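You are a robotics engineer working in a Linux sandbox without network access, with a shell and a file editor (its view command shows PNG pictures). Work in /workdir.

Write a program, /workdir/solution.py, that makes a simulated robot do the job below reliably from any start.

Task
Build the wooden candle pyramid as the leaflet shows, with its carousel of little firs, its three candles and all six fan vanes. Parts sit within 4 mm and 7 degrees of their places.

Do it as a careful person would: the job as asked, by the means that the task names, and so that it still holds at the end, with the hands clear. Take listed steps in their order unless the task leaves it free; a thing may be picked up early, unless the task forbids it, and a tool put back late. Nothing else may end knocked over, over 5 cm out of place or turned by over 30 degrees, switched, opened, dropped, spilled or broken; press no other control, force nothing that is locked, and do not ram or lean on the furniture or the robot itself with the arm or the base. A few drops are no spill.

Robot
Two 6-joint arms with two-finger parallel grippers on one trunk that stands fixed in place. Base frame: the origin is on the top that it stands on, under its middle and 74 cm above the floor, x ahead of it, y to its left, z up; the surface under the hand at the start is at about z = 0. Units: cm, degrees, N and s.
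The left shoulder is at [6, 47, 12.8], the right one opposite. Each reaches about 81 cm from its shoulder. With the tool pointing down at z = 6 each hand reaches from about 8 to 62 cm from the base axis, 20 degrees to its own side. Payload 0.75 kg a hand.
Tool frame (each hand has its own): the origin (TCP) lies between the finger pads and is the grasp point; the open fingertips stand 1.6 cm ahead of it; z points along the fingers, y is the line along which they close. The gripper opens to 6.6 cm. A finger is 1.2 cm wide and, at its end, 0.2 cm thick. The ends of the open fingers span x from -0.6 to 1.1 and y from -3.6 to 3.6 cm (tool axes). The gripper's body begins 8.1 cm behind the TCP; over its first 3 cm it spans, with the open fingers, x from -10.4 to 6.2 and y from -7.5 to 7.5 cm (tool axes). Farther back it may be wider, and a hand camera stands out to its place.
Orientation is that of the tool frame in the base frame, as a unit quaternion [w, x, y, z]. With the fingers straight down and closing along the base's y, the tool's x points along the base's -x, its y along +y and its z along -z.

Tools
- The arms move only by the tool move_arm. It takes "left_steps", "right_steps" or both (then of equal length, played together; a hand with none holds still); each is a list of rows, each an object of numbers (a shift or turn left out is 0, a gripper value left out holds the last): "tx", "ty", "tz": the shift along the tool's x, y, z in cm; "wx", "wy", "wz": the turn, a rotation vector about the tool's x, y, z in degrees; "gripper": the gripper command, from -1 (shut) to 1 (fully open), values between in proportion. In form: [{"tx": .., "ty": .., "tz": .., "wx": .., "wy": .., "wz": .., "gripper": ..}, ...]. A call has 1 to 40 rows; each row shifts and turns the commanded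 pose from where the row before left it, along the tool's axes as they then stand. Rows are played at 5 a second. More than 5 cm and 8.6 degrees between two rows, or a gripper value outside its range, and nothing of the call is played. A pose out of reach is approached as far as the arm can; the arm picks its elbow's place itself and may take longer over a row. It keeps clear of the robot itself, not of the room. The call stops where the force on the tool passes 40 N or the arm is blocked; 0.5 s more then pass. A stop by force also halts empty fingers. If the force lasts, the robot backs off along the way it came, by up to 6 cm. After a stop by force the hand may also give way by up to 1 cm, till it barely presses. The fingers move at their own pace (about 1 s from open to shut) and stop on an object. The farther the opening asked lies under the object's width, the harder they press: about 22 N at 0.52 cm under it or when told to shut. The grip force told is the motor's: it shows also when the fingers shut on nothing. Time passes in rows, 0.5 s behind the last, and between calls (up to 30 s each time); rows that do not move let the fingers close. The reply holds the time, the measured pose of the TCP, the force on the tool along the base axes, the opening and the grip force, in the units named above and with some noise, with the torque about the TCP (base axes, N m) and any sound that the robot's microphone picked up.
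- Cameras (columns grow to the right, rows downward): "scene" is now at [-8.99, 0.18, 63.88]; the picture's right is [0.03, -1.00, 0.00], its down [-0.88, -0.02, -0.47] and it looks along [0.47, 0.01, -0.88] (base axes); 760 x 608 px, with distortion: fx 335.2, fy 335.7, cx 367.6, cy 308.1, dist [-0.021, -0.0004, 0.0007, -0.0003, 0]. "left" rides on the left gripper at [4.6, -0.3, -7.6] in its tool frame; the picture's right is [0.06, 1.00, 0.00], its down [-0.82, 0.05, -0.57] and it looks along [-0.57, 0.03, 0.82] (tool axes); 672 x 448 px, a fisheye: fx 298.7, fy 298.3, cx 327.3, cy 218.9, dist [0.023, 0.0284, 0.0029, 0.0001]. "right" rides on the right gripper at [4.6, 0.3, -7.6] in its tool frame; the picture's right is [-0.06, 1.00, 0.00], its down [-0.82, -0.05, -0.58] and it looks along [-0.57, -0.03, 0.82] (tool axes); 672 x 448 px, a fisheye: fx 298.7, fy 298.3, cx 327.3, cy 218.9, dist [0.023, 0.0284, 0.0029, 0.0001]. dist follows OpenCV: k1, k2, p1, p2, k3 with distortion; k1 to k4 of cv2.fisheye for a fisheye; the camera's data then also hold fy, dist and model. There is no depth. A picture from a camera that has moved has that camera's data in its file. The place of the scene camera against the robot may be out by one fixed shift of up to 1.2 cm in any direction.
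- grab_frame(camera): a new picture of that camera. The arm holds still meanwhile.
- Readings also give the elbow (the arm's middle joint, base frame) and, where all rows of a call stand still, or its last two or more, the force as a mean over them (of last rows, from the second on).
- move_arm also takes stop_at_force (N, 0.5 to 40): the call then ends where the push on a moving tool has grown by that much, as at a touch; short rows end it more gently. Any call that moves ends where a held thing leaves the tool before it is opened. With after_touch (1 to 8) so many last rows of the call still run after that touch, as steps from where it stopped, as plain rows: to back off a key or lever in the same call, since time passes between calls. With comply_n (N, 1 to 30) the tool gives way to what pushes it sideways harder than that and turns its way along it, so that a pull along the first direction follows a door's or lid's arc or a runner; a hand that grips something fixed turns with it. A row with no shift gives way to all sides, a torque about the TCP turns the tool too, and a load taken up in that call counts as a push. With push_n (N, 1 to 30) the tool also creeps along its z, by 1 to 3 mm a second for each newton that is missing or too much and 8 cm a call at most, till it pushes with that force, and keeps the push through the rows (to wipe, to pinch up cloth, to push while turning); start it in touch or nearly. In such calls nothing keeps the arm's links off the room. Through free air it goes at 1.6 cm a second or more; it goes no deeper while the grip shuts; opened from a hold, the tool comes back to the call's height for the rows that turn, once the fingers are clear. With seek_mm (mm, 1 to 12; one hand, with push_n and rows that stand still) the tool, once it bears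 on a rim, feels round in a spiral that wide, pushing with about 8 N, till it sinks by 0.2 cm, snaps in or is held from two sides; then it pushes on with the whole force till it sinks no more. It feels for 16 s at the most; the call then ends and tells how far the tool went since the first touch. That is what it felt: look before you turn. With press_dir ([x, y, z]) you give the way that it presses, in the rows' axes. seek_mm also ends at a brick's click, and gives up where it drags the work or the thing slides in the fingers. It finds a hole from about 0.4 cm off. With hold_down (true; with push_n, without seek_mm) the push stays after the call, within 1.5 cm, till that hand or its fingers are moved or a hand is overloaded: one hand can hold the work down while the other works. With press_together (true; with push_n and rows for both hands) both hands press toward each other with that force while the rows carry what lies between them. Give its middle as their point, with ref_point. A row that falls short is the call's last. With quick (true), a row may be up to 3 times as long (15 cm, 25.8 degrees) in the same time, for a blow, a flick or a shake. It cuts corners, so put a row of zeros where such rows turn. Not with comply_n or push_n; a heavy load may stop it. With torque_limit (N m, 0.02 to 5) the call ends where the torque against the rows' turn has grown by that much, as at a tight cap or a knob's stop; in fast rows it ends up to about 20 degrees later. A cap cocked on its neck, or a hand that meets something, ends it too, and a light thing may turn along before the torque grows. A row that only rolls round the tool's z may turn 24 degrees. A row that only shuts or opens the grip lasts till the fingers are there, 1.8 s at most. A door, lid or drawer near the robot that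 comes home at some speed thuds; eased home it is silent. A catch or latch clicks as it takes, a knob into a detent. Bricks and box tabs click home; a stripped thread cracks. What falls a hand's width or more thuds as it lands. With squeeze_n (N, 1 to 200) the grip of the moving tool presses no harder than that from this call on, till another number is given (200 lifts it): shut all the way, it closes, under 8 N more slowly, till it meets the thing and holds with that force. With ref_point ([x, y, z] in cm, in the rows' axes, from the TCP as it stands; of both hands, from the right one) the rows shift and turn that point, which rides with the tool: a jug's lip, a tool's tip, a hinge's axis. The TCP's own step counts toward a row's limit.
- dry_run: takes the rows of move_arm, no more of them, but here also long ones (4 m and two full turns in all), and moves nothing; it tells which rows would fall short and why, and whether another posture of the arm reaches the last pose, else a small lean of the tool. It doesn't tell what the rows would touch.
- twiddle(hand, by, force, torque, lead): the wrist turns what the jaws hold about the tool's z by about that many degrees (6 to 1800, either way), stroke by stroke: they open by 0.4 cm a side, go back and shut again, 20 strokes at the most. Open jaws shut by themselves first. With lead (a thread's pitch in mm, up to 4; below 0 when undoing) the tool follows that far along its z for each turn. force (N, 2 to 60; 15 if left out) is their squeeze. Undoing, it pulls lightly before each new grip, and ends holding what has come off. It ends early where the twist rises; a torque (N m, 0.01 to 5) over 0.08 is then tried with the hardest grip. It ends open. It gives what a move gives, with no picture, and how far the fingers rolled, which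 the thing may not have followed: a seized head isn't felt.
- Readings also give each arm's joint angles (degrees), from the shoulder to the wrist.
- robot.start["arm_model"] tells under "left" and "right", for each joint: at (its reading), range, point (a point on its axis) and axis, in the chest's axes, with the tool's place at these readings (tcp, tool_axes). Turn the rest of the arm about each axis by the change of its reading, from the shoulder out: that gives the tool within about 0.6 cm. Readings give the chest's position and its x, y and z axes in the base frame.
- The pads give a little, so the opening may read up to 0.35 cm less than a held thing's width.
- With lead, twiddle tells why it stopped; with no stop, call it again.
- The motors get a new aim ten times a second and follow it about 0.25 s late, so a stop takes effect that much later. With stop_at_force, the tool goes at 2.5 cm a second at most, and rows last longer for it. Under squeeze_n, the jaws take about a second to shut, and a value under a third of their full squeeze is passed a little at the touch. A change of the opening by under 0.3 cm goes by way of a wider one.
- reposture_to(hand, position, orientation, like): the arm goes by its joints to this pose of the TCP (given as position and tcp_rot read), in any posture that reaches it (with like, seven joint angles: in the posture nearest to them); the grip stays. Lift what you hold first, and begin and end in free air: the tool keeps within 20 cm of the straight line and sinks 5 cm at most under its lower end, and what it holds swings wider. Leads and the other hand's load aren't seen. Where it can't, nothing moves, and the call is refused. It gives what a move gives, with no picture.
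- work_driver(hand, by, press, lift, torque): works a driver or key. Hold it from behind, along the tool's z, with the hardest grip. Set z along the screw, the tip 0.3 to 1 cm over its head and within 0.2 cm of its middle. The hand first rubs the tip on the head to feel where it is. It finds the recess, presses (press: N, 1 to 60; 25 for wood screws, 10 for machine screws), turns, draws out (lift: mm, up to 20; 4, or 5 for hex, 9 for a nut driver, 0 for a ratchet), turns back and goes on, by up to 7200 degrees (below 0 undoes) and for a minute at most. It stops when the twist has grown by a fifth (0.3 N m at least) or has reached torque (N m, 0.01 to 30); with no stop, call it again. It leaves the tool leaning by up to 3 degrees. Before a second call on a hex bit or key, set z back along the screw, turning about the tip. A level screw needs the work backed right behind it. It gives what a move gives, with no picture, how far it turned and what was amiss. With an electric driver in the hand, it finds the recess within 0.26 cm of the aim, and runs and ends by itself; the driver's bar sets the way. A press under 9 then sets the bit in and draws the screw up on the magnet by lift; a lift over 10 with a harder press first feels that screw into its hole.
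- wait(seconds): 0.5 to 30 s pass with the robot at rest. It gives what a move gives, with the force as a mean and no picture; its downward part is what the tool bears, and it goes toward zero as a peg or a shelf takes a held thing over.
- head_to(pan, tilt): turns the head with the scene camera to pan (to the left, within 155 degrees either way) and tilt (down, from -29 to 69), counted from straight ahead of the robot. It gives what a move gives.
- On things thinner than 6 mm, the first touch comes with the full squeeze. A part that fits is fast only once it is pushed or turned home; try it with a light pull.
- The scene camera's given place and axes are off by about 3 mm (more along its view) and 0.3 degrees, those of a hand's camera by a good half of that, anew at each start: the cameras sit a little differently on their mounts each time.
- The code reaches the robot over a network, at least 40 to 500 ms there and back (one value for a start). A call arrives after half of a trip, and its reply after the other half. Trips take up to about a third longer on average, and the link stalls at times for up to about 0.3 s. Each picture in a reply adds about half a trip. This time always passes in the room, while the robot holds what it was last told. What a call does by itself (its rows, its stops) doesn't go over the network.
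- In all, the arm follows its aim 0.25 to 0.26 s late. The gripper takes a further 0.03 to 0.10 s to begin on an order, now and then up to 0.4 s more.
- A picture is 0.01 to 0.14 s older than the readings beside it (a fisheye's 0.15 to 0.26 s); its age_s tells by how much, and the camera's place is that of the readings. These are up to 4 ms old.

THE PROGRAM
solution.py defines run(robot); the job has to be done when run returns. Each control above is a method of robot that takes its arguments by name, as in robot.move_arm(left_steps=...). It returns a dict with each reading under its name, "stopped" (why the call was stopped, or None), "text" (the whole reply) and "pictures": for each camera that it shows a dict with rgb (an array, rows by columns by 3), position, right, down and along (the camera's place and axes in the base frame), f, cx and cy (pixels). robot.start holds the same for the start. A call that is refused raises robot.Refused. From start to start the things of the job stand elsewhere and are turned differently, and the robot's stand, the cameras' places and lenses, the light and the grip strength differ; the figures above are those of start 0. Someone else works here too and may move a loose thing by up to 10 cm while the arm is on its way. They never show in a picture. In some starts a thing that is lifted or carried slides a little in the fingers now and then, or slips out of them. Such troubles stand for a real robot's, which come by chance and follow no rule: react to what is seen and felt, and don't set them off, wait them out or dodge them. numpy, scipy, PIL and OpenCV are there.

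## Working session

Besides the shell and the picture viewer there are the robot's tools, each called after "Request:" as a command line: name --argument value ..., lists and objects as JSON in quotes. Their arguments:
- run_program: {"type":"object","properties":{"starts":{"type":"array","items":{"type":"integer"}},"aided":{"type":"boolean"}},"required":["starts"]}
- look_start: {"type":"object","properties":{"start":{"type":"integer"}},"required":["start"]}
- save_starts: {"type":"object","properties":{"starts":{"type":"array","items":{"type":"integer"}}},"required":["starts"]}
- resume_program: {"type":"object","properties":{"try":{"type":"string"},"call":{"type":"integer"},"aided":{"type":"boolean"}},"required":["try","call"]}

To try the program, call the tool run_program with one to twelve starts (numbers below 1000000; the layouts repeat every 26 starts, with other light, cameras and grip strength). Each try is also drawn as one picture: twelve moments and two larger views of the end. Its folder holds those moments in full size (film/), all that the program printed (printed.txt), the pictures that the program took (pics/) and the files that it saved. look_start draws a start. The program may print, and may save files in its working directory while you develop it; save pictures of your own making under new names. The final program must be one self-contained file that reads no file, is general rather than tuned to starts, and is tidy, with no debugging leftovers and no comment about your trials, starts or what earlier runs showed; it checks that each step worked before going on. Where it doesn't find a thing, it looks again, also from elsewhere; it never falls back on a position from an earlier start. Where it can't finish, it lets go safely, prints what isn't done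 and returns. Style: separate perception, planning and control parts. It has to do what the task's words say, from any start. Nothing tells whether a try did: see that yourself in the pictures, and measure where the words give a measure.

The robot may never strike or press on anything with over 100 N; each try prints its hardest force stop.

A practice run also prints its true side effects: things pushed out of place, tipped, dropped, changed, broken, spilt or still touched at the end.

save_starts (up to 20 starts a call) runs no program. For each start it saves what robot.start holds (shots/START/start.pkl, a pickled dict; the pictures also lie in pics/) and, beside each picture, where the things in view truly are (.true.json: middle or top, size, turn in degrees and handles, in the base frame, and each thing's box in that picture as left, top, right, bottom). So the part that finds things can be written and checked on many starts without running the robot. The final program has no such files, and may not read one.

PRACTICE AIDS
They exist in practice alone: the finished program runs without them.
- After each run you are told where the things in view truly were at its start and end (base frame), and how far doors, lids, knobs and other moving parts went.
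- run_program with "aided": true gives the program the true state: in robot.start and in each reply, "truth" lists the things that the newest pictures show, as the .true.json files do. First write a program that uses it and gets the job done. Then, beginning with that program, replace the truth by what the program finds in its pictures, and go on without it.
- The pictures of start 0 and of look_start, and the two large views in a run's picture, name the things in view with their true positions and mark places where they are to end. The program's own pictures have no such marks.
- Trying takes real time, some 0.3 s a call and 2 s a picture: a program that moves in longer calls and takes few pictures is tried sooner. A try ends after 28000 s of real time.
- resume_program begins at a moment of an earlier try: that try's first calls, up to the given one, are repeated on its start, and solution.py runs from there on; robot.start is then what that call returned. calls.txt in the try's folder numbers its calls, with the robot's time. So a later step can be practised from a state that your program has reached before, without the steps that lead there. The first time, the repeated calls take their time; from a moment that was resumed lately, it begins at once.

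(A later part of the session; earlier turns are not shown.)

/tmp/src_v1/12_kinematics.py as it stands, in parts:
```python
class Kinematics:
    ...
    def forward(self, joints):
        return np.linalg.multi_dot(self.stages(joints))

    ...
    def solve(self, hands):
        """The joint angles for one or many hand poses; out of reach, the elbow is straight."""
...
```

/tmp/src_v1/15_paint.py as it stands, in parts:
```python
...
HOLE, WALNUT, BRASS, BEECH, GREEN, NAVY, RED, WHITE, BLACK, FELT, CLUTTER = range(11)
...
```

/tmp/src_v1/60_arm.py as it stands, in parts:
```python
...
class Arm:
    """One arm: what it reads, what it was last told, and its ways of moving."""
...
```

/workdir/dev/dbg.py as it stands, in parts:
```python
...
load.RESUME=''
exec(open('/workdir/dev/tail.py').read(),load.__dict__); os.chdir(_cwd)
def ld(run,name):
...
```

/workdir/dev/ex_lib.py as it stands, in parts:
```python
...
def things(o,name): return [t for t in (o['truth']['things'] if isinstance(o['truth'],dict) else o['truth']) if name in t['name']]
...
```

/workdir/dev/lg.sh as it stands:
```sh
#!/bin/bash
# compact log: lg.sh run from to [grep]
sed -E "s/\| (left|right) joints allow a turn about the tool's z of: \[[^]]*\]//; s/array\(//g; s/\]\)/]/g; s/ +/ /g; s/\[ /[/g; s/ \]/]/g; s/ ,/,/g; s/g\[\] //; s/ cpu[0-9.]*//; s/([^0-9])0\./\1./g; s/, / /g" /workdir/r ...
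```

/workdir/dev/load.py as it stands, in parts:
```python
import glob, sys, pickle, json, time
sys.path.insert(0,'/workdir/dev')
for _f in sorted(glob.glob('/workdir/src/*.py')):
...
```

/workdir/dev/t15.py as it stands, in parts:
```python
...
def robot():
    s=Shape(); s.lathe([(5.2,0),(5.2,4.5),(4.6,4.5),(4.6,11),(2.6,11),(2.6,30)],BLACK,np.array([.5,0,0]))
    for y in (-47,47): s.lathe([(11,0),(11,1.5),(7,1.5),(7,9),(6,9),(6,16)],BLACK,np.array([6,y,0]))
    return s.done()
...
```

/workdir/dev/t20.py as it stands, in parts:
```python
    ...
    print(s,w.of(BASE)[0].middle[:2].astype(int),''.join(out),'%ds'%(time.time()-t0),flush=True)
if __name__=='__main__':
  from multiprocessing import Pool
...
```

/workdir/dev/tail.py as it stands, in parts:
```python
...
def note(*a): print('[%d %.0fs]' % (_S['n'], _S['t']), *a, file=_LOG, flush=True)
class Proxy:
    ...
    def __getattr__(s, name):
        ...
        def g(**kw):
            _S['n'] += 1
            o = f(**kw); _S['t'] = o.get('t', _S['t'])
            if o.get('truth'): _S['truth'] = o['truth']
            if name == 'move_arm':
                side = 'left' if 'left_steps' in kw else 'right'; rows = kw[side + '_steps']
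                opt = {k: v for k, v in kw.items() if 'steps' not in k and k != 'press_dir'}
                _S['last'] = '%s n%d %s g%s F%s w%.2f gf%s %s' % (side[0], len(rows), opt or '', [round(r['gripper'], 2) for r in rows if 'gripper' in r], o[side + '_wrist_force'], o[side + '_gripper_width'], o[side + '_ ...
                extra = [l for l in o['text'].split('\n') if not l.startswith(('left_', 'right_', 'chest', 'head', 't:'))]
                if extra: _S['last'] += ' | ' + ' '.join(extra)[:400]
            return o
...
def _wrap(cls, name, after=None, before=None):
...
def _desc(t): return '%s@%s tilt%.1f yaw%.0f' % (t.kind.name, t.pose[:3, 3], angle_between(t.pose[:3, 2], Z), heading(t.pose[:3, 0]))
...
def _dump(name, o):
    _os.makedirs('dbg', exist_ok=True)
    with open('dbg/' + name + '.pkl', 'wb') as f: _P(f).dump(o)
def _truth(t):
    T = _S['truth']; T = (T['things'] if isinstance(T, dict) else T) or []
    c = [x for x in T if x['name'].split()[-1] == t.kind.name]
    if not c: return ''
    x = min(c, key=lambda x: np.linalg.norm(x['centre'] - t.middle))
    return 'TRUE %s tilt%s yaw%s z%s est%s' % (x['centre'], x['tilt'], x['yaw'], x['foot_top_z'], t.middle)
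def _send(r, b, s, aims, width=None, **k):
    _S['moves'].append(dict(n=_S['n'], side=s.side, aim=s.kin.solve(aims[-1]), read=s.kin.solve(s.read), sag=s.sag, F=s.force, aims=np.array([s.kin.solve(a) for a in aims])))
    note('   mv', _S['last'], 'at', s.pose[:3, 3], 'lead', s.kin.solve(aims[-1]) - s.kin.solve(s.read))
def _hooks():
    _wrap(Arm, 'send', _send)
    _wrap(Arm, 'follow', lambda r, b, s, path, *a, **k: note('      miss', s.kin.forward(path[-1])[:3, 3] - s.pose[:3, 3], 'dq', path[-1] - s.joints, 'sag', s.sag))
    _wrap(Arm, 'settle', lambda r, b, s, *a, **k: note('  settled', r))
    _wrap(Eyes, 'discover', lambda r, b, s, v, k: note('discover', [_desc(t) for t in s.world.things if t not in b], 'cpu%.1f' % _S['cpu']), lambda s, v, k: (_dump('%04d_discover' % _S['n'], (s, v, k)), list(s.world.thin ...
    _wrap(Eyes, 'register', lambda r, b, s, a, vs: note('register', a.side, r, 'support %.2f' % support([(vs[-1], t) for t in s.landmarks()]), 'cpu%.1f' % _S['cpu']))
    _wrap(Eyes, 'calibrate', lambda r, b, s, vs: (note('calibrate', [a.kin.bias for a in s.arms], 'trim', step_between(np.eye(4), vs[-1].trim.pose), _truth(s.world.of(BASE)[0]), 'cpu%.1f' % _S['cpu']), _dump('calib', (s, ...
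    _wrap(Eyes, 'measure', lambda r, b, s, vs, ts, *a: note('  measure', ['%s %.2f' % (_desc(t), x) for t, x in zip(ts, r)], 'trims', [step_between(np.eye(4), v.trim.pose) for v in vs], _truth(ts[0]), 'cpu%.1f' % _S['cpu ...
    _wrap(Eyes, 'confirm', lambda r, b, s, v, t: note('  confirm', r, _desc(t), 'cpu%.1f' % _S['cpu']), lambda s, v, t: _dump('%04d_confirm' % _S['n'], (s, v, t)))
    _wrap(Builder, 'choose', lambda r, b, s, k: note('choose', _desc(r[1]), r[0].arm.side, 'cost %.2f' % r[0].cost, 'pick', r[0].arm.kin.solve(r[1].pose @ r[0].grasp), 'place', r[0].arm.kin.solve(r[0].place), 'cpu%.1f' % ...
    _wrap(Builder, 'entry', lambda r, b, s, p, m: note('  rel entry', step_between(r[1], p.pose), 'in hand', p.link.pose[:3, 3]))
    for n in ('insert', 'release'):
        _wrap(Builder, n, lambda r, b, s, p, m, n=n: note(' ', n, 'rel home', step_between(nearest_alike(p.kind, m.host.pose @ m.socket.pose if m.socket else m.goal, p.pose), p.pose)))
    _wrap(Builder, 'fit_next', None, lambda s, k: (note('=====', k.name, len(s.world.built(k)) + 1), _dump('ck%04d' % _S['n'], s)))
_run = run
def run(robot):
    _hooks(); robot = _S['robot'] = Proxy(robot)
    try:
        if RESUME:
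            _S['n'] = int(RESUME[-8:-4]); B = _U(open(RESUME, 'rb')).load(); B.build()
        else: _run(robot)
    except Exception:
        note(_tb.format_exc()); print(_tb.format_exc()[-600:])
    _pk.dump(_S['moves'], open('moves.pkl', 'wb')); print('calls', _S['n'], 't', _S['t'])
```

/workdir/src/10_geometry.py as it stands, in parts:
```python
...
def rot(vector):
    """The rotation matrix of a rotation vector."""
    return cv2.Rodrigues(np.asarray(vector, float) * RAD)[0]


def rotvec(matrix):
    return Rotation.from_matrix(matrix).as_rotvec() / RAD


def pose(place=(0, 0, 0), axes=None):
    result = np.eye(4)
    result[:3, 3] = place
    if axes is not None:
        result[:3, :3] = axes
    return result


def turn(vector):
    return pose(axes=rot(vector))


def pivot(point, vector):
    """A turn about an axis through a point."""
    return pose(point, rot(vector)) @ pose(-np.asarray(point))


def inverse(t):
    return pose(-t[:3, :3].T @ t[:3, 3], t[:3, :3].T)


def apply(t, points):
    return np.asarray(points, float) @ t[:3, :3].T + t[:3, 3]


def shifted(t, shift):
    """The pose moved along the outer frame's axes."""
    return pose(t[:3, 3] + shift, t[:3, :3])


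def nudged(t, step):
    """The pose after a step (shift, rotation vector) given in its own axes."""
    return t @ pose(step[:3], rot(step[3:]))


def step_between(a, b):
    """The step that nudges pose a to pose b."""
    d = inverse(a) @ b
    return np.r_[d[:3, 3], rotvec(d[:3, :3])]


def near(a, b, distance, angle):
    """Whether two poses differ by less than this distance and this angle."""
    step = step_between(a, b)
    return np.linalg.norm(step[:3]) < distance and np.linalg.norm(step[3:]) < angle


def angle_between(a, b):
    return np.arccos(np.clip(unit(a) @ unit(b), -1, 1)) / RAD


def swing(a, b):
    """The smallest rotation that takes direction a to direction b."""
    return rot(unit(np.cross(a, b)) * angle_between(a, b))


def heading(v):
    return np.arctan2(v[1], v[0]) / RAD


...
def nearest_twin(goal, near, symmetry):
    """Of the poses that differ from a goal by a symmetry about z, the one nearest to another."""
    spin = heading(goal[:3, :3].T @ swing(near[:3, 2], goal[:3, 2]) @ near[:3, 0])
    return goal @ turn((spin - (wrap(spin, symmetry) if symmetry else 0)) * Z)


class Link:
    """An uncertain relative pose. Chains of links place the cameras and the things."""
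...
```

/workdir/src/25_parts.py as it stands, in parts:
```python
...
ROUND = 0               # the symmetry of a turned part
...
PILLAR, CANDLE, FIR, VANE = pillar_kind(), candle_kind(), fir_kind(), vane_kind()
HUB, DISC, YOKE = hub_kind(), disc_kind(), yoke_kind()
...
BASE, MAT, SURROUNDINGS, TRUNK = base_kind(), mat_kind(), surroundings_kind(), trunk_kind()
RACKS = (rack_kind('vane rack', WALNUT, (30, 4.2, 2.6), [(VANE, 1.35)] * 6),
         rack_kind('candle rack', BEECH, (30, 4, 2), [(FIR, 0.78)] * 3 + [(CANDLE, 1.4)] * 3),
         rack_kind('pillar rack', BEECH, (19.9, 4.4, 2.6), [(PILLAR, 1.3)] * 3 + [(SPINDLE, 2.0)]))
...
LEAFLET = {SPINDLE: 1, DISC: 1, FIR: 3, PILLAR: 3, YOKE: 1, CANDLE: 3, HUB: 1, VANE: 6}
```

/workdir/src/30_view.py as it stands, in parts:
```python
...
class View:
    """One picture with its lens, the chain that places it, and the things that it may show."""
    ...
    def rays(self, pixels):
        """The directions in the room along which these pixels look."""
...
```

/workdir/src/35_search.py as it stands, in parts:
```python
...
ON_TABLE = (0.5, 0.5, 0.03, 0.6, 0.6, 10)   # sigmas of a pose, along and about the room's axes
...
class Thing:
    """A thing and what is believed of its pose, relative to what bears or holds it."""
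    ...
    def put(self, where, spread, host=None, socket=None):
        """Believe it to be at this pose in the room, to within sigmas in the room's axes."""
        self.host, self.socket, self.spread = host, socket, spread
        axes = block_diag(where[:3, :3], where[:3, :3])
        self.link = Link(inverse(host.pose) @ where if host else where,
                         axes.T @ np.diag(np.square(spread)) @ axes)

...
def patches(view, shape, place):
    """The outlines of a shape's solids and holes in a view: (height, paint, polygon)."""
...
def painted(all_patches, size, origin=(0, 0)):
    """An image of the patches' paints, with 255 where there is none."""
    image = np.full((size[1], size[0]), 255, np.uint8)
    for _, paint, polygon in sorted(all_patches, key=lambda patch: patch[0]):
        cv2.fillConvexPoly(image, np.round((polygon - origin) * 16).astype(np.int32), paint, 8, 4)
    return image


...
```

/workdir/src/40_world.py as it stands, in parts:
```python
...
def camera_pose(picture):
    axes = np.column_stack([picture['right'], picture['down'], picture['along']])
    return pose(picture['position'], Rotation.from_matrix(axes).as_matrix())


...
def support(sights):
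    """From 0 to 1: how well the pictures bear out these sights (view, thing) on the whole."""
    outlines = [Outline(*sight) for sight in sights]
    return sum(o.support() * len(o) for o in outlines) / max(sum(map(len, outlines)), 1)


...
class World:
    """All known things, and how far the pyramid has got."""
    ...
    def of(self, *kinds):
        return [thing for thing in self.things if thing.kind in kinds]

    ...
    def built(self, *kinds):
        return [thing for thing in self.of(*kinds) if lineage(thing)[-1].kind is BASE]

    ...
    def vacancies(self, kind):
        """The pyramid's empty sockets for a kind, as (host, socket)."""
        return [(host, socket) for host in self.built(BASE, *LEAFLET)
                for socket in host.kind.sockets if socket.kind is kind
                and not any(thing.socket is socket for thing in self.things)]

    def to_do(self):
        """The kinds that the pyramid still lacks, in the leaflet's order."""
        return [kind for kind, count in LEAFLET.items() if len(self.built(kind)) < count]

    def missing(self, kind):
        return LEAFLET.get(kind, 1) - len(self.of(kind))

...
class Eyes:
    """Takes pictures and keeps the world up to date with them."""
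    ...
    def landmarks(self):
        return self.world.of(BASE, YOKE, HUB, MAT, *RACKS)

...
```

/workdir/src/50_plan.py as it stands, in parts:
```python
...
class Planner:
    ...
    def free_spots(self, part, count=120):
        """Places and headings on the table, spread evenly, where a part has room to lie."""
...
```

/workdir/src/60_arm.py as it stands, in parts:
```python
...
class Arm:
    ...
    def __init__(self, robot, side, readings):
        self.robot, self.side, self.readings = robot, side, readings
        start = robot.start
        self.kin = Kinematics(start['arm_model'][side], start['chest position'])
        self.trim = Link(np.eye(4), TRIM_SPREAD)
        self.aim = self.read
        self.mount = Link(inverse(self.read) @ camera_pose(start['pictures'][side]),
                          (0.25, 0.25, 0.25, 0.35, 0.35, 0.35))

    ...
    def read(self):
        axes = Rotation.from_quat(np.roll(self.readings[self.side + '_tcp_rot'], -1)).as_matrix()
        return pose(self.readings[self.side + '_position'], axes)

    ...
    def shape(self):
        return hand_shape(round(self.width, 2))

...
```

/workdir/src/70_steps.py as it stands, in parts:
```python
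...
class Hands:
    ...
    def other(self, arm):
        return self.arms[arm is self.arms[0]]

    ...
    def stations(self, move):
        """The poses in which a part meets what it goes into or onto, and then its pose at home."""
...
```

```bash
cd /workdir; python3 - <<'E'
s=open('dev/tail.py').read()
a=s.index('def _send('); b=s.index('_run = run')
s=s[:a]+'''def _send(r, b, s, aims, width=None, **k):
    _S['moves'].append(dict(n=_S['n'], side=s.side, aim=s.kin.solve(aims[-1]), read=s.kin.solve(s.read), aims=np.array([s.kin.solve(a) for a in aims])))
    note('   mv', _S['last'], 'at', s.pose[:3, 3])
def _mv(m): return m and '%s %s w%.2f cost %.2f %s q %s' % (_desc(m.part), m.arm.side, m.width, m.cost, 'to %s' % m.goal.where[:3, 3] + ('' if m.goal.socket else ' RELAY'), [m.arm.kin.solve(h).round() for h in m.hands])
def _hooks():
    _wrap(Arm, 'send', _send)
    _wrap(Setback, '__init__', lambda r, b, s, *a: note('SETBACK', *a, '|', _S.get('last')))
    _wrap(Arm, 'follow', lambda r, b, s, path, *a, **k: note('      miss', s.kin.forward(path[-1])[:3, 3] - s.pose[:3, 3], 'dq', path[-1] - s.joints))
    _wrap(Arm, 'settle', lambda r, b, s, *a, **k: note('  settled', r))
    _wrap(Arm, 'stir', lambda r, b, s, *a, **k: note('  stirred', s.pose[:3, 3] - b), lambda s, *a: s.pose[:3, 3])
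    _wrap(Eyes, 'discover', lambda r, b, s, v: note('discover', [_desc(t) for t in s.world.things if t not in b], 'cpu%.1f' % _S['cpu']), lambda s, v: list(s.world.things))
    _wrap(Eyes, 'review', None, lambda s, v: _dump('%04d_review' % _S['n'], (s, v)))
    _wrap(World, 'forget', lambda r, b, s, t: note('FORGET', _desc(t)))
    _wrap(Eyes, 'register', lambda r, b, s, a, v, f: note('register', a.side, r, 'support %.2f' % support([(v, t) for t in s.landmarks()]), 'cpu%.1f' % _S['cpu']))
    _wrap(Eyes, 'calibrate', lambda r, b, s, vs: (note('calibrate', [a.kin.bias for a in s.arms], 'trim', step_between(np.eye(4), vs[-1].trim.pose), _truth(s.world.of(BASE)[0]), 'cpu%.1f' % _S['cpu']), _dump('calib', (s, vs))))
    _wrap(Eyes, 'measure', lambda r, b, s, vs, ts, *a: note('  measure', ['%s %.2f' % (_desc(t), x) for t, x in zip(ts, r)], 'trims', [step_between(np.eye(4), v.trim.pose) for v in vs], _truth(ts[0]), 'cpu%.1f' % _S['cpu']), lambda s, vs, ts, *a: a or _dump('%04d_measure' % _S['n'], (s, vs, ts, a)))
    _wrap(Eyes, 'confirm', lambda r, b, s, v, t: note('  confirm', r, _desc(t), 'moved %.2f' % np.linalg.norm(t.middle - b), 'cpu%.1f' % _S['cpu']), lambda s, v, t: (_dump('%04d_confirm' % _S['n'], (s, v, t)), t.middle)[1])
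    _wrap(Planner, 'next_move', lambda r, b, s, *a: note(' plan', _mv(r), 'cpu%.1f' % _S['cpu']))
    _wrap(Planner, 'delivery', lambda r, b, s, *a: note(' delivery', _mv(r), 'cpu%.1f' % _S['cpu']))
    _wrap(Space, 'route', lambda r, b, s, *a: (r is None or _S['cpu'] > 2) and note('  ROUTE', s.arm.side, r and len(r), 'cpu%.1f' % _S['cpu']))
    _wrap(Hands, 'watch', lambda r, b, s, m: note(' watch', len(r), s.other(m.arm).pose[:3, 3]))
    _wrap(Hands, 'check_hold', lambda r, b, s, p, *a: note('  hold w%.2f' % p.host.width, 'moved in hand', step_between(nearest_twin(b, p.link.pose, p.kind.symmetry), p.link.pose)), lambda s, p, *a: p.link.pose)
    _wrap(Hands, 'ahead', lambda r, b, s, m: note('  rel', len(r), step_between(r[0], m.part.pose)))
    _wrap(Hands, 'push', lambda r, b, s, m: note('  pushed', step_between(s.stations(m)[-1], m.part.pose), _S['last'][:40]))
    _wrap(Hands, 'fit_in', lambda r, b, s, m, w: note(' FITTED', m.part.kind.name, step_between(s.stations(m)[-1], m.part.pose), _truth(m.part)))
    _wrap(Builder, 'advance', None, lambda s, k: (note('=====', s.world.to_do()[0].name, len(s.world.built(s.world.to_do()[0])) + 1, k), _dump('ck%04d' % _S['n'], s)))
'''+s[b:]
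s=s.replace("    _hooks(); robot","    _S['n'] = 0; _S.get('hooked') or _hooks(); _S['hooked'] = 1; robot")
open('dev/tail.py','w').write(s)
E
mkdir -p dev/layouts; cp /tmp/layout*.pkl dev/layouts/; ls dev/layouts | wc -l
cat > dev/mock.py <<'E'
# flat-shaded stand-in for the robot, to test the program's logic offline
import os,sys
from load import *
import load
KINDS={k.name:k for k in (*LEAFLET,*RACKS,BASE,MAT,SURROUNDINGS)}
COL=np.zeros((256,3)); COL[:]=(205,198,180)
for p,c in {HOLE:(25,20,15),WALNUT:(85,58,38),BRASS:(150,118,50),BEECH:(200,160,105),GREEN:(32,52,28),NAVY:(36,36,58),RED:(130,32,28),WHITE:(232,222,198),BLACK:(30,29,27),FELT:(78,82,94),CLUTTER:(120,120,110)}.items(): COL[p]=c
class Fake:
    Refused=type('Refused',(Exception,),{})
    def __init__(s,n,events=None):
        s.start=pickle.load(open(f'/workdir/shots/{n}/start.pkl','rb')); s.rd={k:v for k,v in s.start.items() if k not in('pictures','arm_model')}
        s.arms={k:Arm(s,k,s.rd) for k in('left','right')}; w=s.w=World(); s.rng=np.random.default_rng(n); s.pics=0; s.events=events
        for nm,p,h,k in pickle.load(open(f'/workdir/dev/layouts/layout{n}.pkl','rb')): w.things.append(Thing(KINDS[nm],p))
        t=json.load(open(glob.glob(f'/workdir/shots/{n}/pics/*scene*.true.json')[0])); t=t['things'] if isinstance(t,dict) else t
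        if not w.of(HUB): w.things.append(Thing(HUB,pose([*t[4]['centre'][:2],0])))
        for k in (FIR,VANE,CANDLE,PILLAR,YOKE,DISC):
            while w.missing(k)>0:
                x=Thing(k,np.eye(4)); x.put(Planner([],w).free_spots(x)[-1]@k.rests[0],ON_TABLE); w.things.append(x)
        s.head=camera_pose(s.start['pictures']['scene'])
    def reply(s,dt): s.rd['t']+=dt; return dict(s.rd,stopped=None,text='')
    def head_to(s,pan,tilt):
        s.head=pose(s.head[:3,3],rot(pan*Z)@rot(tilt*Y)@np.array([[0,0,1],[-1,0,0],[0,-1,0.]])); return s.reply(1)
    def move_arm(s,**k):
        side='left' if 'left_steps' in k else 'right'; a=s.arms[side]; rows=k[side+'_steps']; assert 0<len(rows)<=40
        for r in rows:
            st=np.array([r.get(n,0) for n in('tx','ty','tz','wx','wy','wz')]); assert np.linalg.norm(st[:3])<=5 and np.linalg.norm(st[3:])<=8.6
            p=nudged(a.read,st); s.rd[side+'_position']=p[:3,3]; s.rd[side+'_tcp_rot']=np.roll(Rotation.from_matrix(p[:3,:3]).as_quat(),1)
            if 'gripper' in r:
                wd=(r['gripper']+1)*3.3
                if wd==0:
                    for t in s.w.of(*LEAFLET):
                        d,g=min(((np.linalg.norm(apply(p,g.pad)-apply(t.pose,g.frame[:3,3]))+(t.kind is VANE)*(1-abs((t.pose@g.frame)[:3,1]@p[:3,1])),g) for g in t.kind.grips),key=lambda x:x[0])
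                        if d<.8:
                            wd=g.width-.1; q=t.pose
                            if t.kind is VANE:
                                y=(q@g.frame)[:3,1]; q=pivot(apply(q,g.frame[:3,3]),rotvec(swing(y,p[:3,1]*np.sign(y@p[:3,1]))))@q
                            t.put(q,ON_TABLE,a)
                else:
                    for t in s.w.on(a): s.drop(t)
                s.rd[side+'_gripper_width']=wd
        if s.events: s.events(s,a,rows)
        return s.reply(.2*len(rows)+.7)
    def drop(s,t):
        q=t.pose
        for h,so in s.w.vacancies(t.kind):
            home=nearest_twin(h.pose@so.pose,q,ROUND if so.turns else t.kind.symmetry)
            if near(home,q,1.2,10): return t.put(home,ON_TABLE,h,so)
        rest=min(t.kind.rests,key=lambda r:angle_between(r[2,:3],q[2,:3]) if t.kind is VANE else abs(r[2,2]-q[2,2]))
        if t.kind is VANE and angle_between(rest[2,:3],q[2,:3])>22 and q[2,2]<0: rest=t.kind.rests[0]
        ax=0 if t.kind is VANE or rest[2,2]>.99 else 2
        n=turn((heading(q[:3,ax])-heading(rest[:3,ax]))*Z)@rest; t.put(shifted(n,(t.middle-apply(n,t.shape.middle))*(1,1,0)),ON_TABLE)
    def grab_frame(s,camera):
        p=dict(s.start['pictures'][camera]); c=s.head if camera=='scene' else s.arms[camera].read@s.arms[camera].mount.pose
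        p.update(position=c[:3,3],right=c[:3,0],down=c[:3,1],along=c[:3,2]); v=View(p,[Link(c)]); P=[]
        for t in s.w.things+list(s.arms.values()):
            if getattr(t,'kind',0) is MAT: m=t
            elif getattr(t,'kind',0) not in (SURROUNDINGS,TRUNK) or camera=='scene': P+=patches(v,t.shape,t.pose)
        im=painted([(h,q,2*g+.5) for h,q,g in P],2*v.size)
        key=('rays',camera)
        if key not in s.__dict__: s.__dict__[key]=(v.rays(np.stack(np.meshgrid(np.arange(v.size[0]),np.arange(v.size[1])),-1).reshape(-1,2))@c[:3,:3]).astype(np.float32)
        l=inverse(m.pose)@c; r=s.__dict__[key]@l[:3,:3].T.astype(np.float32); g=l[:2,3]+r[:,:2]*(-l[2,3]/np.minimum(r[:,2:],-1e-3))
        on=(np.abs(g)<(17.5,36.5)).all(1).reshape(v.size[::-1]).repeat(2,0).repeat(2,1); im[on&(im==255)]=FELT
        rgb=cv2.resize(COL.astype(np.uint8)[im],tuple(map(int,v.size)),interpolation=cv2.INTER_AREA)
        p['rgb']=rgb; s.pics+=1; return dict(s.reply(.2),pictures={camera:p})
def one(n,events=None):
    d=f'/workdir/runs/mock_{n}'; os.system('rm -rf '+d); os.makedirs(d); os.chdir(d)
    load.RESUME=''; exec(open('/workdir/dev/tail.py').read(),load.__dict__)
    if os.environ.get('EXTRA'): exec(open('/workdir/'+os.environ['EXTRA']).read(),load.__dict__)
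    if not os.environ.get('DUMP'): load._dump=lambda *a:0
    Arm.lag=lambda s,j:np.full(6,1e-3)
    r=Fake(n,events); t0=time.time(); import io,contextlib; o=io.StringIO()
    with contextlib.redirect_stdout(o): load.run(r)
    print(n,'true todo',[k.name for k in r.w.to_do()],'pics',r.pics,'cpu %d'%(time.time()-t0),o.getvalue().replace('\n','; '),flush=True)
if __name__=='__main__':
    from multiprocessing import Pool
    Pool(2,maxtasksperchild=1).map(one,list(map(int,sys.argv[1:])) or range(26),1)
E
cd dev; OMP_NUM_THREADS=1 timeout 550 python3 mock.py 0 4
```

```text
26
4 true todo ['disc', 'fir', 'pillar', 'yoke', 'candle', 'hub', 'vane'] pics 33 cpu 108 Setback: the disc is not seen where it should be; Setback: the disc is not seen where it should be; Setback: the right arm has no free way; Setback: the right arm has no free way; Setback: the right arm has no free way; Setback: the right arm has no free way; Setback: the right arm has no free way; Setback: the right arm has no free way; Setback: the right arm has no free way; Setback: the right arm has no free way; Stopped: the right arm has no free way; Not fitted: 1 x disc, 3 x fir, 3 x pillar, 1 x yoke, 3 x candle, 1 x hub, 6 x vane; calls 80 t 126.80000000000007; 
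0 true todo ['vane'] pics 421 cpu 443 Setback: the left arm has no free way; Setback: the left arm has no free way; Setback: the fir does not go in; Setback: the fir does not go in; Setback: the fir does not go in; Setback: the spindle is not seen where it should be; Setback: the spindle is not seen where it should be; Setback: the vane does not go in; Setback: the vane does not go in; Setback: the vane is not seen where it should be; Setback: the vane did not stay in its place; Setback: the vane is not where it was; Setback: the vane is not where it was; Setback: the vane is not where it was; Setback: the vane is not where it was; Setback: the vane is not where it was; Setback: the vane is not where it was; Not fitted: 6 x vane; calls 985 t 1379.4000000000099; 
```

```bash
cd /workdir; dev/lg.sh mock_4 0 60 | grep -v -E ' mv | miss ' | cut -c1-230 | tail -42; echo; dev/lg.sh mock_0 0 999 '=====|SETB|ROUTE|plan|deliv|watch|FORGET|FITTED' | cut -c1-150 | head -70
```

```text
[25 43s] calibrate [[-1.37 .33 -.51 1.1 -.42 -1.89] [-1.02 .14 -.18 2.71 -.2 -2.88]] trim [-.22 .25 .19 .39 .2 -.25]
[26 46s] ===== spindle 1 0
[26 46s] plan spindle@[39.2 -9.29 .63] tilt.2 yaw95 right w.80 cost .62 to [28.82 7.04 .41] q [[37. 41. 67. 32. 72. -97.] [66. 42. 67. 4. 41. -8.]]
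[28 51s] measure ['spindle@[39.33 -8.8 .74] tilt3.4 yaw95 .78'] trims [[.36 .13 .53 .05 .29 -.09]]
[28 51s] measure ['spindle@[39.38 -8.69 .75] tilt3.5 yaw95 .78'] trims [[.33 .03 .55 .1 .25 -.07]]
[28 51s] confirm True spindle@[39.38 -8.69 .75] tilt3.5 yaw95 moved .38
[28 51s] plan spindle@[39.38 -8.69 .75] tilt3.5 yaw95 right w.80 cost .20 to [28.82 7.04 .41] q [[36. 42. 67. 35. 73. -101.] [66. 42. 67. 4. 41. -8.]]
[33 56s] measure ['spindle@[39.6 -8.87 4.13] tilt1.1 yaw95 .77'] trims [[-. . -. -. -. .]]
[33 56s] hold w.70 moved in hand [-.26 -.22 -.74 -1.97 3.4 -.]
[33 56s] delivery spindle@[39.6 -8.87 4.13] tilt1.1 yaw95 right w.82 cost .00 to [28.82 7.04 .41] q [[66. 39. 72. 5. 36. -9.]]
[35 64s] watch 2 [26.34 17.2 13.49]
[37 64s] measure ['spindle@[28.36 6.29 4.51] tilt5.0 yaw41 .40' 'base@[28.87 6.51 .01] tilt.1 yaw2 .80'] trims [[.08 .36 .08 1.3 2.11 -.06] [.05 .33 .14 -.89 .77 -.44]]
[37 64s] hold w.70 moved in hand [-.44 -.23 -.3 -1.28 2.48 -.]
[37 64s] rel 2 [-.53 .17 1.1 -3.31 3.75 .]
[38 66s] settled [. . .]
[40 66s] measure ['spindle@[28.81 6.63 3.97] tilt3.3 yaw41 .46' 'base@[28.94 6.44 .01] tilt.1 yaw2 .79'] trims [[.18 .46 .05 1.16 1.98 -.23] [-.01 .43 .2 -.75 .77 -.48]]
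[40 66s] hold w.70 moved in hand [.15 .08 .15 1.49 -2.87 -.]
[40 66s] rel 2 [.02 .23 .56 1.55 -2.98 .]
[41 68s] settled [. -. .]
[43 68s] measure ['spindle@[28.96 6.27 3.8] tilt3.0 yaw41 .40' 'base@[28.91 6.44 .01] tilt.1 yaw2 .80'] trims [[.15 .37 .06 1.23 2.24 -.1] [-.01 .36 .19 -.84 .79 -.41]]
[43 68s] hold w.70 moved in hand [-.13 -.07 -.06 -1.25 2.39 -.]
[43 68s] rel 2 [-.07 -.17 .39 -1.36 2.63 .]
[44 70s] settled [. . .]
[44 70s] rel 2 [-. -. .45 -. . .]
[45 72s] rel 1 [-. -. 2.1 -. -. -.]
[46 73s] pushed [-. -. -.45 -. -. .] r n4 F[-1.3 -1.7 -1.0] w.70 gf.
[46 73s] pushed [-. -. -.45 -. -. .] r n4 F[-1.3 -1.7 -1.0] w.70 gf.
[48 73s] measure ['spindle@[28.72 6.37 -.08] tilt1.3 yaw41 .38' 'base@[28.96 6.45 .01] tilt.1 yaw2 .78'] trims [[.19 .48 .03 .85 1.97 -.26] [-.02 .46 .2 -.7 .78 -.26]]
[48 73s] hold w.70 moved in hand [-.11 -.04 -.05 .55 -.94 -.]
[48 73s] rel 1 [-.23 .11 -.5 .85 -1.06 .]
[52 77s] measure ['spindle@[28.95 6.47 .45] tilt.4 yaw42 .63'] trims [[.19 .42 .04 .88 1.9 -.25] [-.01 .42 .18 -.75 .8 -.29]]
[52 77s] FITTED spindle [.02 -. .03 -.17 .29 .] 
[52 77s] ===== disc 1 0
[52 77s] plan disc@[21.8 -25.44 -.01] tilt.4 yaw50 right w2.00 cost 1.64 to [28.96 6.49 3.45] q [[21. 26. 120. 46. 72. -148.] [79. 43. 79. -65. 40. 95.]]
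[54 82s] measure ['disc@[22.54 -24.64 .02] tilt2.9 yaw48 .48'] trims [[.32 .08 .27 -.45 .46 .52]]
[54 82s] measure ['disc@[22.6 -24.52 .04] tilt3.6 yaw48 .48'] trims [[.32 -.01 .27 -.12 .19 .15]]
[54 82s] confirm True disc@[22.6 -24.52 .04] tilt3.6 yaw48 moved 1.14
[54 82s] plan disc@[22.6 -24.52 .04] tilt3.6 yaw48 right w2.00 cost 1.15 to [28.96 6.49 3.45] q [[21. 27. 119. 49. 72. -152.] [79. 43. 79. -65. 40. 95.]]
[59 87s] measure ['disc@[22.65 -24.76 1.79] tilt4.0 yaw47 .38'] trims [[-. -. . . . .]]
[59 87s] hold w1.90 moved in hand [-.13 -.19 -.16 .21 -.04 -.87]
[59 87s] delivery disc@[22.65 -24.76 1.79] tilt4.0 yaw47 right w2.02 cost 1.15 to [28.96 6.49 3.45] q [[78. 43. 79. -65. 39. 93.]]
[59 87s] ROUTE right 3

[26 50s] ===== spindle 1 0
[26 50s] plan spindle@[40.57 -7.4 .63] tilt.5 yaw88 right w.80 cost .60 to [34.48 6.44 .4] q [[38. 47. 58. 31. 77. -98.] [62. 45. 61. -2. 44. 4.]]
[28 54s] plan spindle@[41.17 -7.29 .75] tilt1.9 yaw87 right w.80 cost .14 to [34.48 6.44 .4] q [[37. 47. 57. 33. 77. -98.] [62. 45. 61. -2. 44. 4.]]
[33 60s] delivery spindle@[41.31 -7.29 3.72] tilt1.7 yaw87 right w.82 cost .00 to [34.48 6.44 .4] q [[60. 43. 64. 8. 41. -14.]]
[35 68s] watch 2 [41.38 14.13 13.63]
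[49 79s] FITTED spindle [.02 -. . -.46 .69 .] 
[49 79s] ===== disc 1 0
[49 79s] plan disc@[21.69 -25.76 -.] tilt.1 yaw88 right w2.00 cost 1.59 to [34.98 6.3 3.4] q [[25. 33. 110. 38. 84. -154.] [77. 54. 61. -64. 58. 100.]
[51 85s] plan disc@[22.74 -25.18 -.01] tilt2.7 yaw86 right w2.00 cost 1.18 to [34.98 6.3 3.4] q [[23. 35. 109. 40. 84. -156.] [77. 54. 61. -64. 58. 10
[56 90s] delivery disc@[22.92 -25.39 1.33] tilt2.6 yaw85 right w2.02 cost 1.07 to [34.98 6.3 3.4] q [[76. 54. 62. -65. 57. 100.]]
[59 102s] watch 2 [36.66 14.11 23.39]
[72 114s] FITTED disc [.01 .12 -.09 -.01 -. -.] 
[72 114s] ===== fir 1 0
[72 114s] plan fir@[18.93 21.57 .] tilt.1 yaw0 left w2.45 cost 1.80 to [31.57 6.17 3.79] q [[-42. 27. 110. -31. 72. 145.] [-73. 38. 81. 43. 63. -105.]
[75 122s] plan fir@[19.69 21.56 -.01] tilt.8 yaw-0 left w2.45 cost 1.40 to [36.37 8.98 3.78] q [[-42. 28. 108. -30. 73. 144.] [-40. 29. 96. -49. 39. 8
[80 127s] delivery fir@[19.67 21.48 1.36] tilt.9 yaw-0 left w2.47 cost .60 to [36.37 8.98 3.78] q [[-37. 51. 59. -35. 88. 119.]]
[82 134s] watch 2 [26.04 8.21 14.7]
[95 143s] FITTED fir [. .02 -.03 -.88 .03 .] 
[95 143s] ===== fir 2 0
[95 143s] plan fir@[48.47 18.12 .] tilt.1 yaw-0 left w2.45 cost 2.03 to [31.52 6.29 3.85] q [[-48. 57. 54. 36. 84. -117.] [-73. 38. 80. 43. 65. -104.]
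[98 155s] plan fir@[48.73 17.66 -.] tilt1.2 yaw0 left w2.45 cost 1.34 to [31.52 6.29 3.85] q [[-48. 58. 53. 37. 84. -118.] [-73. 38. 80. 43. 65. -104.
[103 160s] delivery fir@[48.67 17.67 1.43] tilt2.0 yaw0 left w2.47 cost 1.11 to [31.52 6.29 3.85] q [[-67. 27. 99. 43. 33. -70.]]
[105 170s] watch 2 [33.2 -8.97 18.07]
[119 180s] FITTED fir [. -.02 -.02 .38 .1 -.] 
[119 180s] ===== fir 3 0
[119 180s] plan fir@[47.07 1.52 1.56] tilt103.2 yaw-177 left w2.45 cost 13.85 to [10.53 20.28 1.66] RELAY q [[-46. 68. 27. -1. 73. -52.] [-79. 10. 123
[122 189s] plan fir@[47.21 1.43 1.56] tilt102.3 yaw-176 left w2.45 cost 13.38 to [10.53 20.28 1.66] RELAY q [[-47. 67. 28. . 72. -53.] [-79. 10. 123. 
[127 194s] delivery fir@[47.14 1.46 2.89] tilt101.5 yaw-177 left w2.47 cost 11.69 to [10.53 20.28 1.66] RELAY q [[-80. 10. 123. -7. 50. 121.]]
[133 207s] ===== fir 3 0
[133 207s] plan fir@[10.56 20.33 1.6] tilt102.5 yaw-16 left w2.00 cost 5.61 to [36.51 3.14 3.83] q [[-121. 21. 131. 55. 59. 33.] [-38. 67. 36. -52. 10
[135 211s] plan fir@[9.76 20.36 1.62] tilt102.4 yaw-15 left w2.00 cost 5.08 to [36.51 3.14 3.83] q [[-122. 21. 129. 53. 60. 33.] [-38. 67. 36. -52. 10
[140 216s] delivery fir@[9.82 20.32 3.23] tilt102.6 yaw-15 left w2.02 cost 1.91 to [36.51 3.14 3.83] q [[-37. 67. 36. -52. 101. 112.]]
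[140 216s] ROUTE left None
[140 216s] ROUTE left None
[140 216s] SETBACK the left arm has no free way | l n3 F[.7 .0 -.3] w1.90 gf.0 | 
[141 217s] ===== fir 3 1
[141 217s] delivery fir@[9.82 20.32 4.23] tilt102.6 yaw-15 left w2.02 cost 3.91 to [36.51 3.14 3.83] q [[-37. 67. 36. -52. 101. 112.]]
[141 217s] ROUTE left None
[141 217s] ROUTE left None
[141 217s] SETBACK the left arm has no free way | l n2 F[.7 .0 -.3] w1.90 gf.0 | 
[142 219s] ===== fir 3 2
[142 219s] delivery fir@[9.82 20.32 5.23] tilt102.6 yaw-15 left w2.02 cost 14.95 to [12.98 34.72 1.66] RELAY q [[-106. 21. 130. 25. 73. 16.]]
[148 226s] ===== fir 3 2
[151 232s] plan fir@[13.35 35.56 1.56] tilt103.2 yaw41 left w2.00 cost 7.32 to [36.11 3.66 3.83] q [[-107. 24. 131. 26. 76. -166.] [-38. 63. 41. -46. 
[153 237s] plan fir@[12.99 34.53 1.55] tilt103.9 yaw40 left w2.00 cost 6.93 to [36.11 3.66 3.83] q [[-108. 25. 129. 26. 77. -166.] [-38. 63. 41. -46. 
[158 242s] delivery fir@[13. 34.62 2.93] tilt104.2 yaw40 left w2.02 cost 1.46 to [36.11 3.66 3.83] q [[-38. 63. 40. -46. 97. -66.]]
[160 252s] watch 2 [33. -2.54 17.32]
[190 281s] SETBACK the fir does not go in | l n9 F[.7 .0 -.3] w1.90 gf.0 | 
[191 282s] ===== fir 3 3
[191 282s] delivery fir@[36.44 3.55 6.03] tilt.6 yaw-150 left w2.02 cost 3.49 to [36.44 3.54 3.79] q [[-38. 63. 41. -48. 96. -65.]]
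[192 284s] watch 2 [32.85 -2.55 17.04]
[222 313s] SETBACK the fir does not go in | l n9 F[.7 .0 -.3] w1.90 gf.0 | 
[223 314s] ===== fir 3 4
[223 314s] delivery fir@[36.42 3.55 6.04] tilt.6 yaw-149 left w2.02 cost 5.53 to [36.43 3.54 3.81] q [[-38. 63. 41. -48. 96. -64.]]
[223 314s] watch 2 [32.83 -2.55 17.03]
[253 342s] SETBACK the fir does not go in | l n8 F[.7 .0 -.3] w1.90 gf.0 | 
[254 343s] ===== fir 3 5
[254 343s] delivery fir@[36.4 3.55 6.04] tilt.9 yaw-149 left w2.02 cost 20.55 to [15.89 28.83 1.66] RELAY q [[-99. 33. 116. 32. 82. -160.]]
[254 343s] ROUTE left None
[255 347s] ROUTE left 2
[261 358s] ===== fir 3 5
[264 363s] plan fir@[15.92 29.49 1.89] tilt97.8 yaw44 left w2.00 cost 8.01 to [36.39 3.53 3.8] q [[-94. 22. 121. 27. 72. 24.] [-37. 65. 39. -52. 100. 
[266 368s] plan fir@[15.83 28.92 1.74] tilt102.3 yaw44 left w2.00 cost 8.57 to [36.39 3.53 3.8] q [[-96. 27. 118. 28. 75. 22.] [-37. 65. 39. -52. 100.
[271 374s] delivery fir@[15.87 28.93 3.13] tilt102.2 yaw44 left w2.02 cost 5.79 to [36.39 3.53 3.8] q [[-37. 65. 38. -52. 100. 114.]]
[273 385s] watch 2 [43. -7.38 11.47]
[293 402s] FITTED fir [-.01 .02 . -.25 -.51 .] 
[293 402s] ===== pillar 1 0
[293 402s] plan pillar@[24.64 -6.91 1.33] tilt.3 yaw88 left w1.60 cost .71 to [32.04 11.98 .71] q [[-77. 41. 69. 23. 46. -47.] [-46. 20. 105. -30. 34.
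[295 409s] plan pillar@[24.56 -7.56 1.36] tilt1.3 yaw87 left w1.60 cost .14 to [32.04 11.98 .71] q [[-77. 42. 69. 24. 45. -47.] [-46. 20. 105. -30. 34
[300 415s] delivery pillar@[24.54 -7.54 4.14] tilt1.4 yaw87 left w1.62 cost .07 to [32.04 11.98 .71] q [[-46. 19. 105. -30. 34. 57.]]
```

```bash
cd /workdir; python3 - <<'E'
s=open('dev/mock.py').read()
a=s.index("    def grab_frame("); b=s.index("def one(")
s=s[:a]+'''    def grab_frame(s,camera): s.pics+=1; return s.reply(.2)
def oracle(r,n):
    def twin(t): return min(r.w.of(t.kind),key=lambda x:np.linalg.norm(x.middle-t.middle))
    def look(s,arm=None): s.robot.grab_frame(camera='x'); v=type('V',(),{})(); v.trim=Link(np.eye(4)); return v
    def discover(s,v):
        w=s.world
        if not w.of(BASE):
            for nm,p,h,k in pickle.load(open(f'/workdir/dev/layouts/layout{n}.pkl','rb')):
                host=w.of(KINDS[h])[0] if h else None
                w.things.append(Thing(KINDS[nm],p,ON_TABLE,host,host.kind.sockets[k] if k is not None else None))
        for t in r.w.things:
            if w.missing(t.kind)>0 and all(np.linalg.norm(x.middle-t.middle)>1 for x in w.of(t.kind)): w.things.append(Thing(t.kind,t.pose))
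    def measure(s,vs,ts,*a):
        out=[]
        for t in ts:
            x=twin(t); ok=np.linalg.norm(x.middle-t.middle)<(3 if a else 2); out.append(.7*ok)
            if ok: t.link.pose=t.link.pose@inverse(t.pose)@nudged(nearest_twin(x.pose,t.pose,t.kind.symmetry),r.rng.normal(size=6)*(.01,.01,.01,.1,.1,.1))
        return out
    Eyes.look=look; Eyes.discover=discover; Eyes.review=lambda s,v:s.discover(v); Eyes.measure=measure; Eyes.confirm=lambda s,v,t:s.measure([v],[t],1)[0]>0
    Eyes.register=lambda *a:True; Eyes.calibrate=lambda *a:0; load.support=lambda x:1
'''+s[b:]
s=s.replace("r=Fake(n,events);","r=Fake(n,events); oracle(r,n);").replace("o.getvalue().replace('\\n','; ')","o.getvalue().replace('\\n','; ').replace('Setback: the','')[:400]")
open('dev/mock.py','w').write(s)
E
cd dev; OMP_NUM_THREADS=1 timeout 570 python3 mock.py 0 1 2 3 4 5 6 7 8 9 10 11
```

```text
0 true todo ['vane'] pics 220 cpu 164  vane did not stay in its place;  hub is not seen where it should be;  vane cannot be set down as it is held;  vane cannot be set down as it is held;  vane cannot be set down as it is held;  vane cannot be set down as it is held;  vane cannot be set down as it is held;  vane cannot be set down as it is held;  vane cannot be set down as it is held;  vane cannot be set down as it is held; Stopped: t
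1 true todo ['vane'] pics 250 cpu 179  left arm has no free way;  hub is not seen where it should be;  hub is not seen where it should be;  hub is not seen where it should be;  hub is not seen where it should be;  hub is not seen where it should be;  hub is not seen where it should be;  hub is not seen where it should be;  hub is not seen where it should be;  hub is not seen where it should be;  hub is not seen where it should be; Not
3 true todo ['vane'] pics 249 cpu 187  vane did not stay in its place;  hub is not seen where it should be;  hub is not seen where it should be;  hub is not seen where it should be;  hub is not seen where it should be;  hub is not seen where it should be;  hub is not seen where it should be;  hub is not seen where it should be;  hub is not seen where it should be;  hub is not seen where it should be; Not fitted: 1 x vane; calls 594 t 
2 true todo ['candle', 'hub', 'vane'] pics 127 cpu 244  left arm has no free way;  left arm has no free way;  candle cannot be set down as it is held;  left arm has no free way;  left arm has no free way;  candle cannot be set down as it is held;  left arm has no free way;  left arm has no free way;  candle cannot be set down as it is held;  left arm has no free way; Stopped: the candle cannot be set down as it is held; Not fitted: 1 x candle, 1 x hub
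4 true todo ['vane'] pics 218 cpu 158  vane did not stay in its place; Setback: no vane can be taken; Setback: no vane can be taken; Setback: no vane can be taken; Setback: no vane can be taken; Setback: no vane can be taken; Setback: no vane can be taken; Setback: no vane can be taken; Setback: no vane can be taken; Setback: no vane can be taken; Not fitted: 1 x vane; calls 494 t 667.4000000000017; 
5 true todo ['vane'] pics 213 cpu 129  hub is not seen where it should be;  vane cannot be set down as it is held;  vane cannot be set down as it is held;  vane cannot be set down as it is held;  vane cannot be set down as it is held;  vane cannot be set down as it is held;  vane cannot be set down as it is held;  vane cannot be set down as it is held;  vane cannot be set down as it is held;  vane cannot be set down as it is held; Sto
```

```bash
cd /workdir; pkill -f mock.py; for m in 0 1 4; do dev/lg.sh mock_$m | grep -v -E ' mv | miss ' | grep -m1 -B9 -A3 -E 'SETBACK the (vane|hub)' | cut -c1-190; echo; done;  dev/lg.sh mock_2 | grep -v -E ' miss ' | grep -m1 -B9 -A5 -E 'SETBACK' | cut -c1-190;  dev/lg.sh mock_1 | grep -v -E ' miss ' | grep -m1 -B5 -A3 -E 'SETBACK' | cut -c1-190
```

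```text
[471 668s] hold w1.07 moved in hand [.02 -. . .08 .14 .41]
[471 668s] rel 1 [.31 .03 .68 .66 -.96 -.16]
[471 668s] rel 1 [.31 .03 .68 .66 -.96 -.16]
[472 669s] pushed [.49 -.04 -.59 -. . -.] l n2 F[.7 .0 -.3] w1.07 gf.0 
[474 669s] measure ['vane@[36.33 4.91 16.67] tilt.2 yaw-30 .70' 'hub@[34.14 6.25 16.29] tilt2.3 yaw-31 .70'] trims [[. . . . . .] [. . . . . .]]
[474 669s] hold w1.07 moved in hand [-.01 .02 .01 -.02 -.14 -.22]
[474 669s] rel 1 [-.07 -.01 -.47 -.22 -.18 -.33]
[478 673s] measure ['vane@[38.92 3.24 17.1] tilt12.0 yaw-31 .00'] trims [[. . . . . .] [. . . . . .]]
[478 673s] FORGET vane@[38.92 3.24 17.1] tilt12.0 yaw-31
[478 673s] SETBACK the vane did not stay in its place | l n4 F[.7 .0 -.3] w1.99 gf.0 | 
[478 673s] ===== vane 6 1
[482 685s] discover ['vane@[34.15 7.98 17.37] tilt.0 yaw90']
[482 685s] plan vane@[34.15 7.98 17.37] tilt.0 yaw90 left w1.17 cost 5.98 to [36.37 4.91 17.23] q [[-60. 32. 56. 17. 93. -150.] [-55. 44. 43. 8. 81. -22.]]

[472 647s] measure ['vane@[33.3 5.24 24.22] tilt5.1 yaw-95 .70' 'hub@[33.07 5.75 16.29] tilt.5 yaw-25 .70'] trims [[. . . . . .] [. . . . . .]]
[472 647s] hold w.35 moved in hand [.02 .04 -.03 .3 .03 .06]
[472 647s] rel 2 [-1.32 -.41 6.44 3.94 3.36 -5.07]
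[475 653s] settled [2.43 -6.1 -9.68]
[477 653s] measure ['vane@[30.91 10.07 30.22] tilt15.1 yaw-98 .70' 'hub@[33.1 5.7 16.32] tilt1.0 yaw-22 .70'] trims [[. . . . . .] [. . . . . .]]
[477 653s] hold w.35 moved in hand [-.01 -.02 . -.01 .16 -.15]
[477 653s] rel 2 [-8.06 -10.02 18.93 -.92 15.08 -7.58]
[480 665s] settled [14.73 -25.67 -20.81]
[482 665s] measure ['vane@[19.06 29.49 43.4] tilt50.2 yaw-131 .70' 'hub@[33.1 5.7 16.32] tilt1.0 yaw-22 .00'] trims [[. . . . . .] [. . . . . .]]
[482 665s] SETBACK the hub is not seen where it should be | l n9 F[.4 -.6 -.5] w.35 gf.0 | 
[483 667s] ===== vane 6 1
[483 667s] delivery vane@[18.8 29.89 43.74] tilt50.2 yaw-131 left w.47 cost 1.98 to [26.61 44.08 .2] RELAY q [[1. 3. 130. -14. 56. 114.]]
[487 684s] measure ['vane@[26.62 44.05 1.69] tilt8.3 yaw-106 .70'] trims [[. . . . . .]]

[464 638s] measure ['vane@[26.97 6.82 18.25] tilt.9 yaw132 .70' 'hub@[28.92 6.75 16.3] tilt1.6 yaw89 .70'] trims [[. . . . . .] [. . . . . .]]
[464 638s] hold w.35 moved in hand [.02 .01 . -.06 -.04 .21]
[464 638s] rel 2 [-.04 .02 -.26 -.86 -.36 -17.76]
[468 644s] settled [.47 .6 1.58]
[470 645s] measure ['vane@[26.47 6.34 17.35] tilt1.3 yaw114 .70' 'hub@[28.93 6.75 16.3] tilt2.1 yaw78 .70'] trims [[. . . . . .] [. . . . . .]]
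[470 645s] hold w.35 moved in hand [-.01 .01 -.01 -.05 -.01 -.08]
[470 645s] rel 1 [-.18 -.04 .15 -.8 -1. -35.69]
[474 648s] measure ['vane@[21.49 6.63 16.97] tilt2.4 yaw-179 .00'] trims [[. . . . . .] [. . . . . .]]
[474 648s] FORGET vane@[21.49 6.63 16.97] tilt2.4 yaw-179
[474 648s] SETBACK the vane did not stay in its place | l n5 F[-.1 .4 .0] w1.27 gf.0 | 
[474 648s] ===== vane 6 1
[478 658s] discover ['vane@[27.3 6.5 .2] tilt32.2 yaw114']
[478 658s] plan None

[287 398s] mv l n3 g[-.24] F[1.0 -.1 -.3] w2.50 gf.0 | at [39.46 21.58 9.2]
[288 399s] mv l n4 F[1.0 -.1 -.3] w2.50 gf.0 | at [39.44 21.02 6.25]
[289 400s] mv l n1 g[-1.0] F[1.0 -.1 -.3] w1.30 gf.0 | at [39.44 21.02 6.25]
[290 402s] mv l n5 F[1.0 -.1 -.3] w1.30 gf.0 | at [39.44 21.02 9.15]
[291 402s] measure ['candle@[39.4 21.17 3.52] tilt1.0 yaw90 .70'] trims [[. . . . . .]]
[291 402s] hold w1.30 moved in hand [.01 -. .02 .34 -.07 -.]
[291 402s] delivery candle@[39.4 21.17 3.52] tilt1.0 yaw90 left w1.42 cost 1.18 to [41.07 -1.53 2.05] q [[-56. 63. 26. 6. 83. -36.]]
[291 402s] ROUTE left None
[291 402s] ROUTE left None
[291 402s] SETBACK the left arm has no free way | l n5 F[1.0 -.1 -.3] w1.30 gf.0 | 
[292 403s] mv l n2 F[1.0 -.1 -.3] w1.30 gf.0 | at [39.44 21.02 10.15]
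[292 403s] ===== candle 3 1
[292 403s] delivery candle@[39.4 21.17 4.52] tilt1.0 yaw90 left w1.42 cost 1.48 to [41.07 -1.53 2.05] q [[-52. 64. 24. -7. 85. 49.]]
[292 403s] ROUTE left None
[292 403s] ROUTE left None
[398 549s] ===== vane 4 0
[398 549s] plan vane@[11.54 14.86 .2] tilt32.3 yaw-94 left w.45 cost 1.91 to [33.05 7.5 17.37] q [[-73. 35. 90. -9. 80. 24.] [-52. 28. 61. -6. 83. -142.]]
[398 549s] ROUTE left None
[399 553s] mv r n19 F[-.3 -.1 .9] w6.60 gf.3 | at [25. -36. 28.]
[399 553s] ROUTE left None
[399 553s] SETBACK the left arm has no free way | r n19 F[-.3 -.1 .9] w6.60 gf.3 | 
[399 553s] ===== vane 4 1
[400 557s] mv l n15 F[.4 -.6 -.5] w1.27 gf.0 | at [25. 43. 28.]
[402 558s] discover []
```

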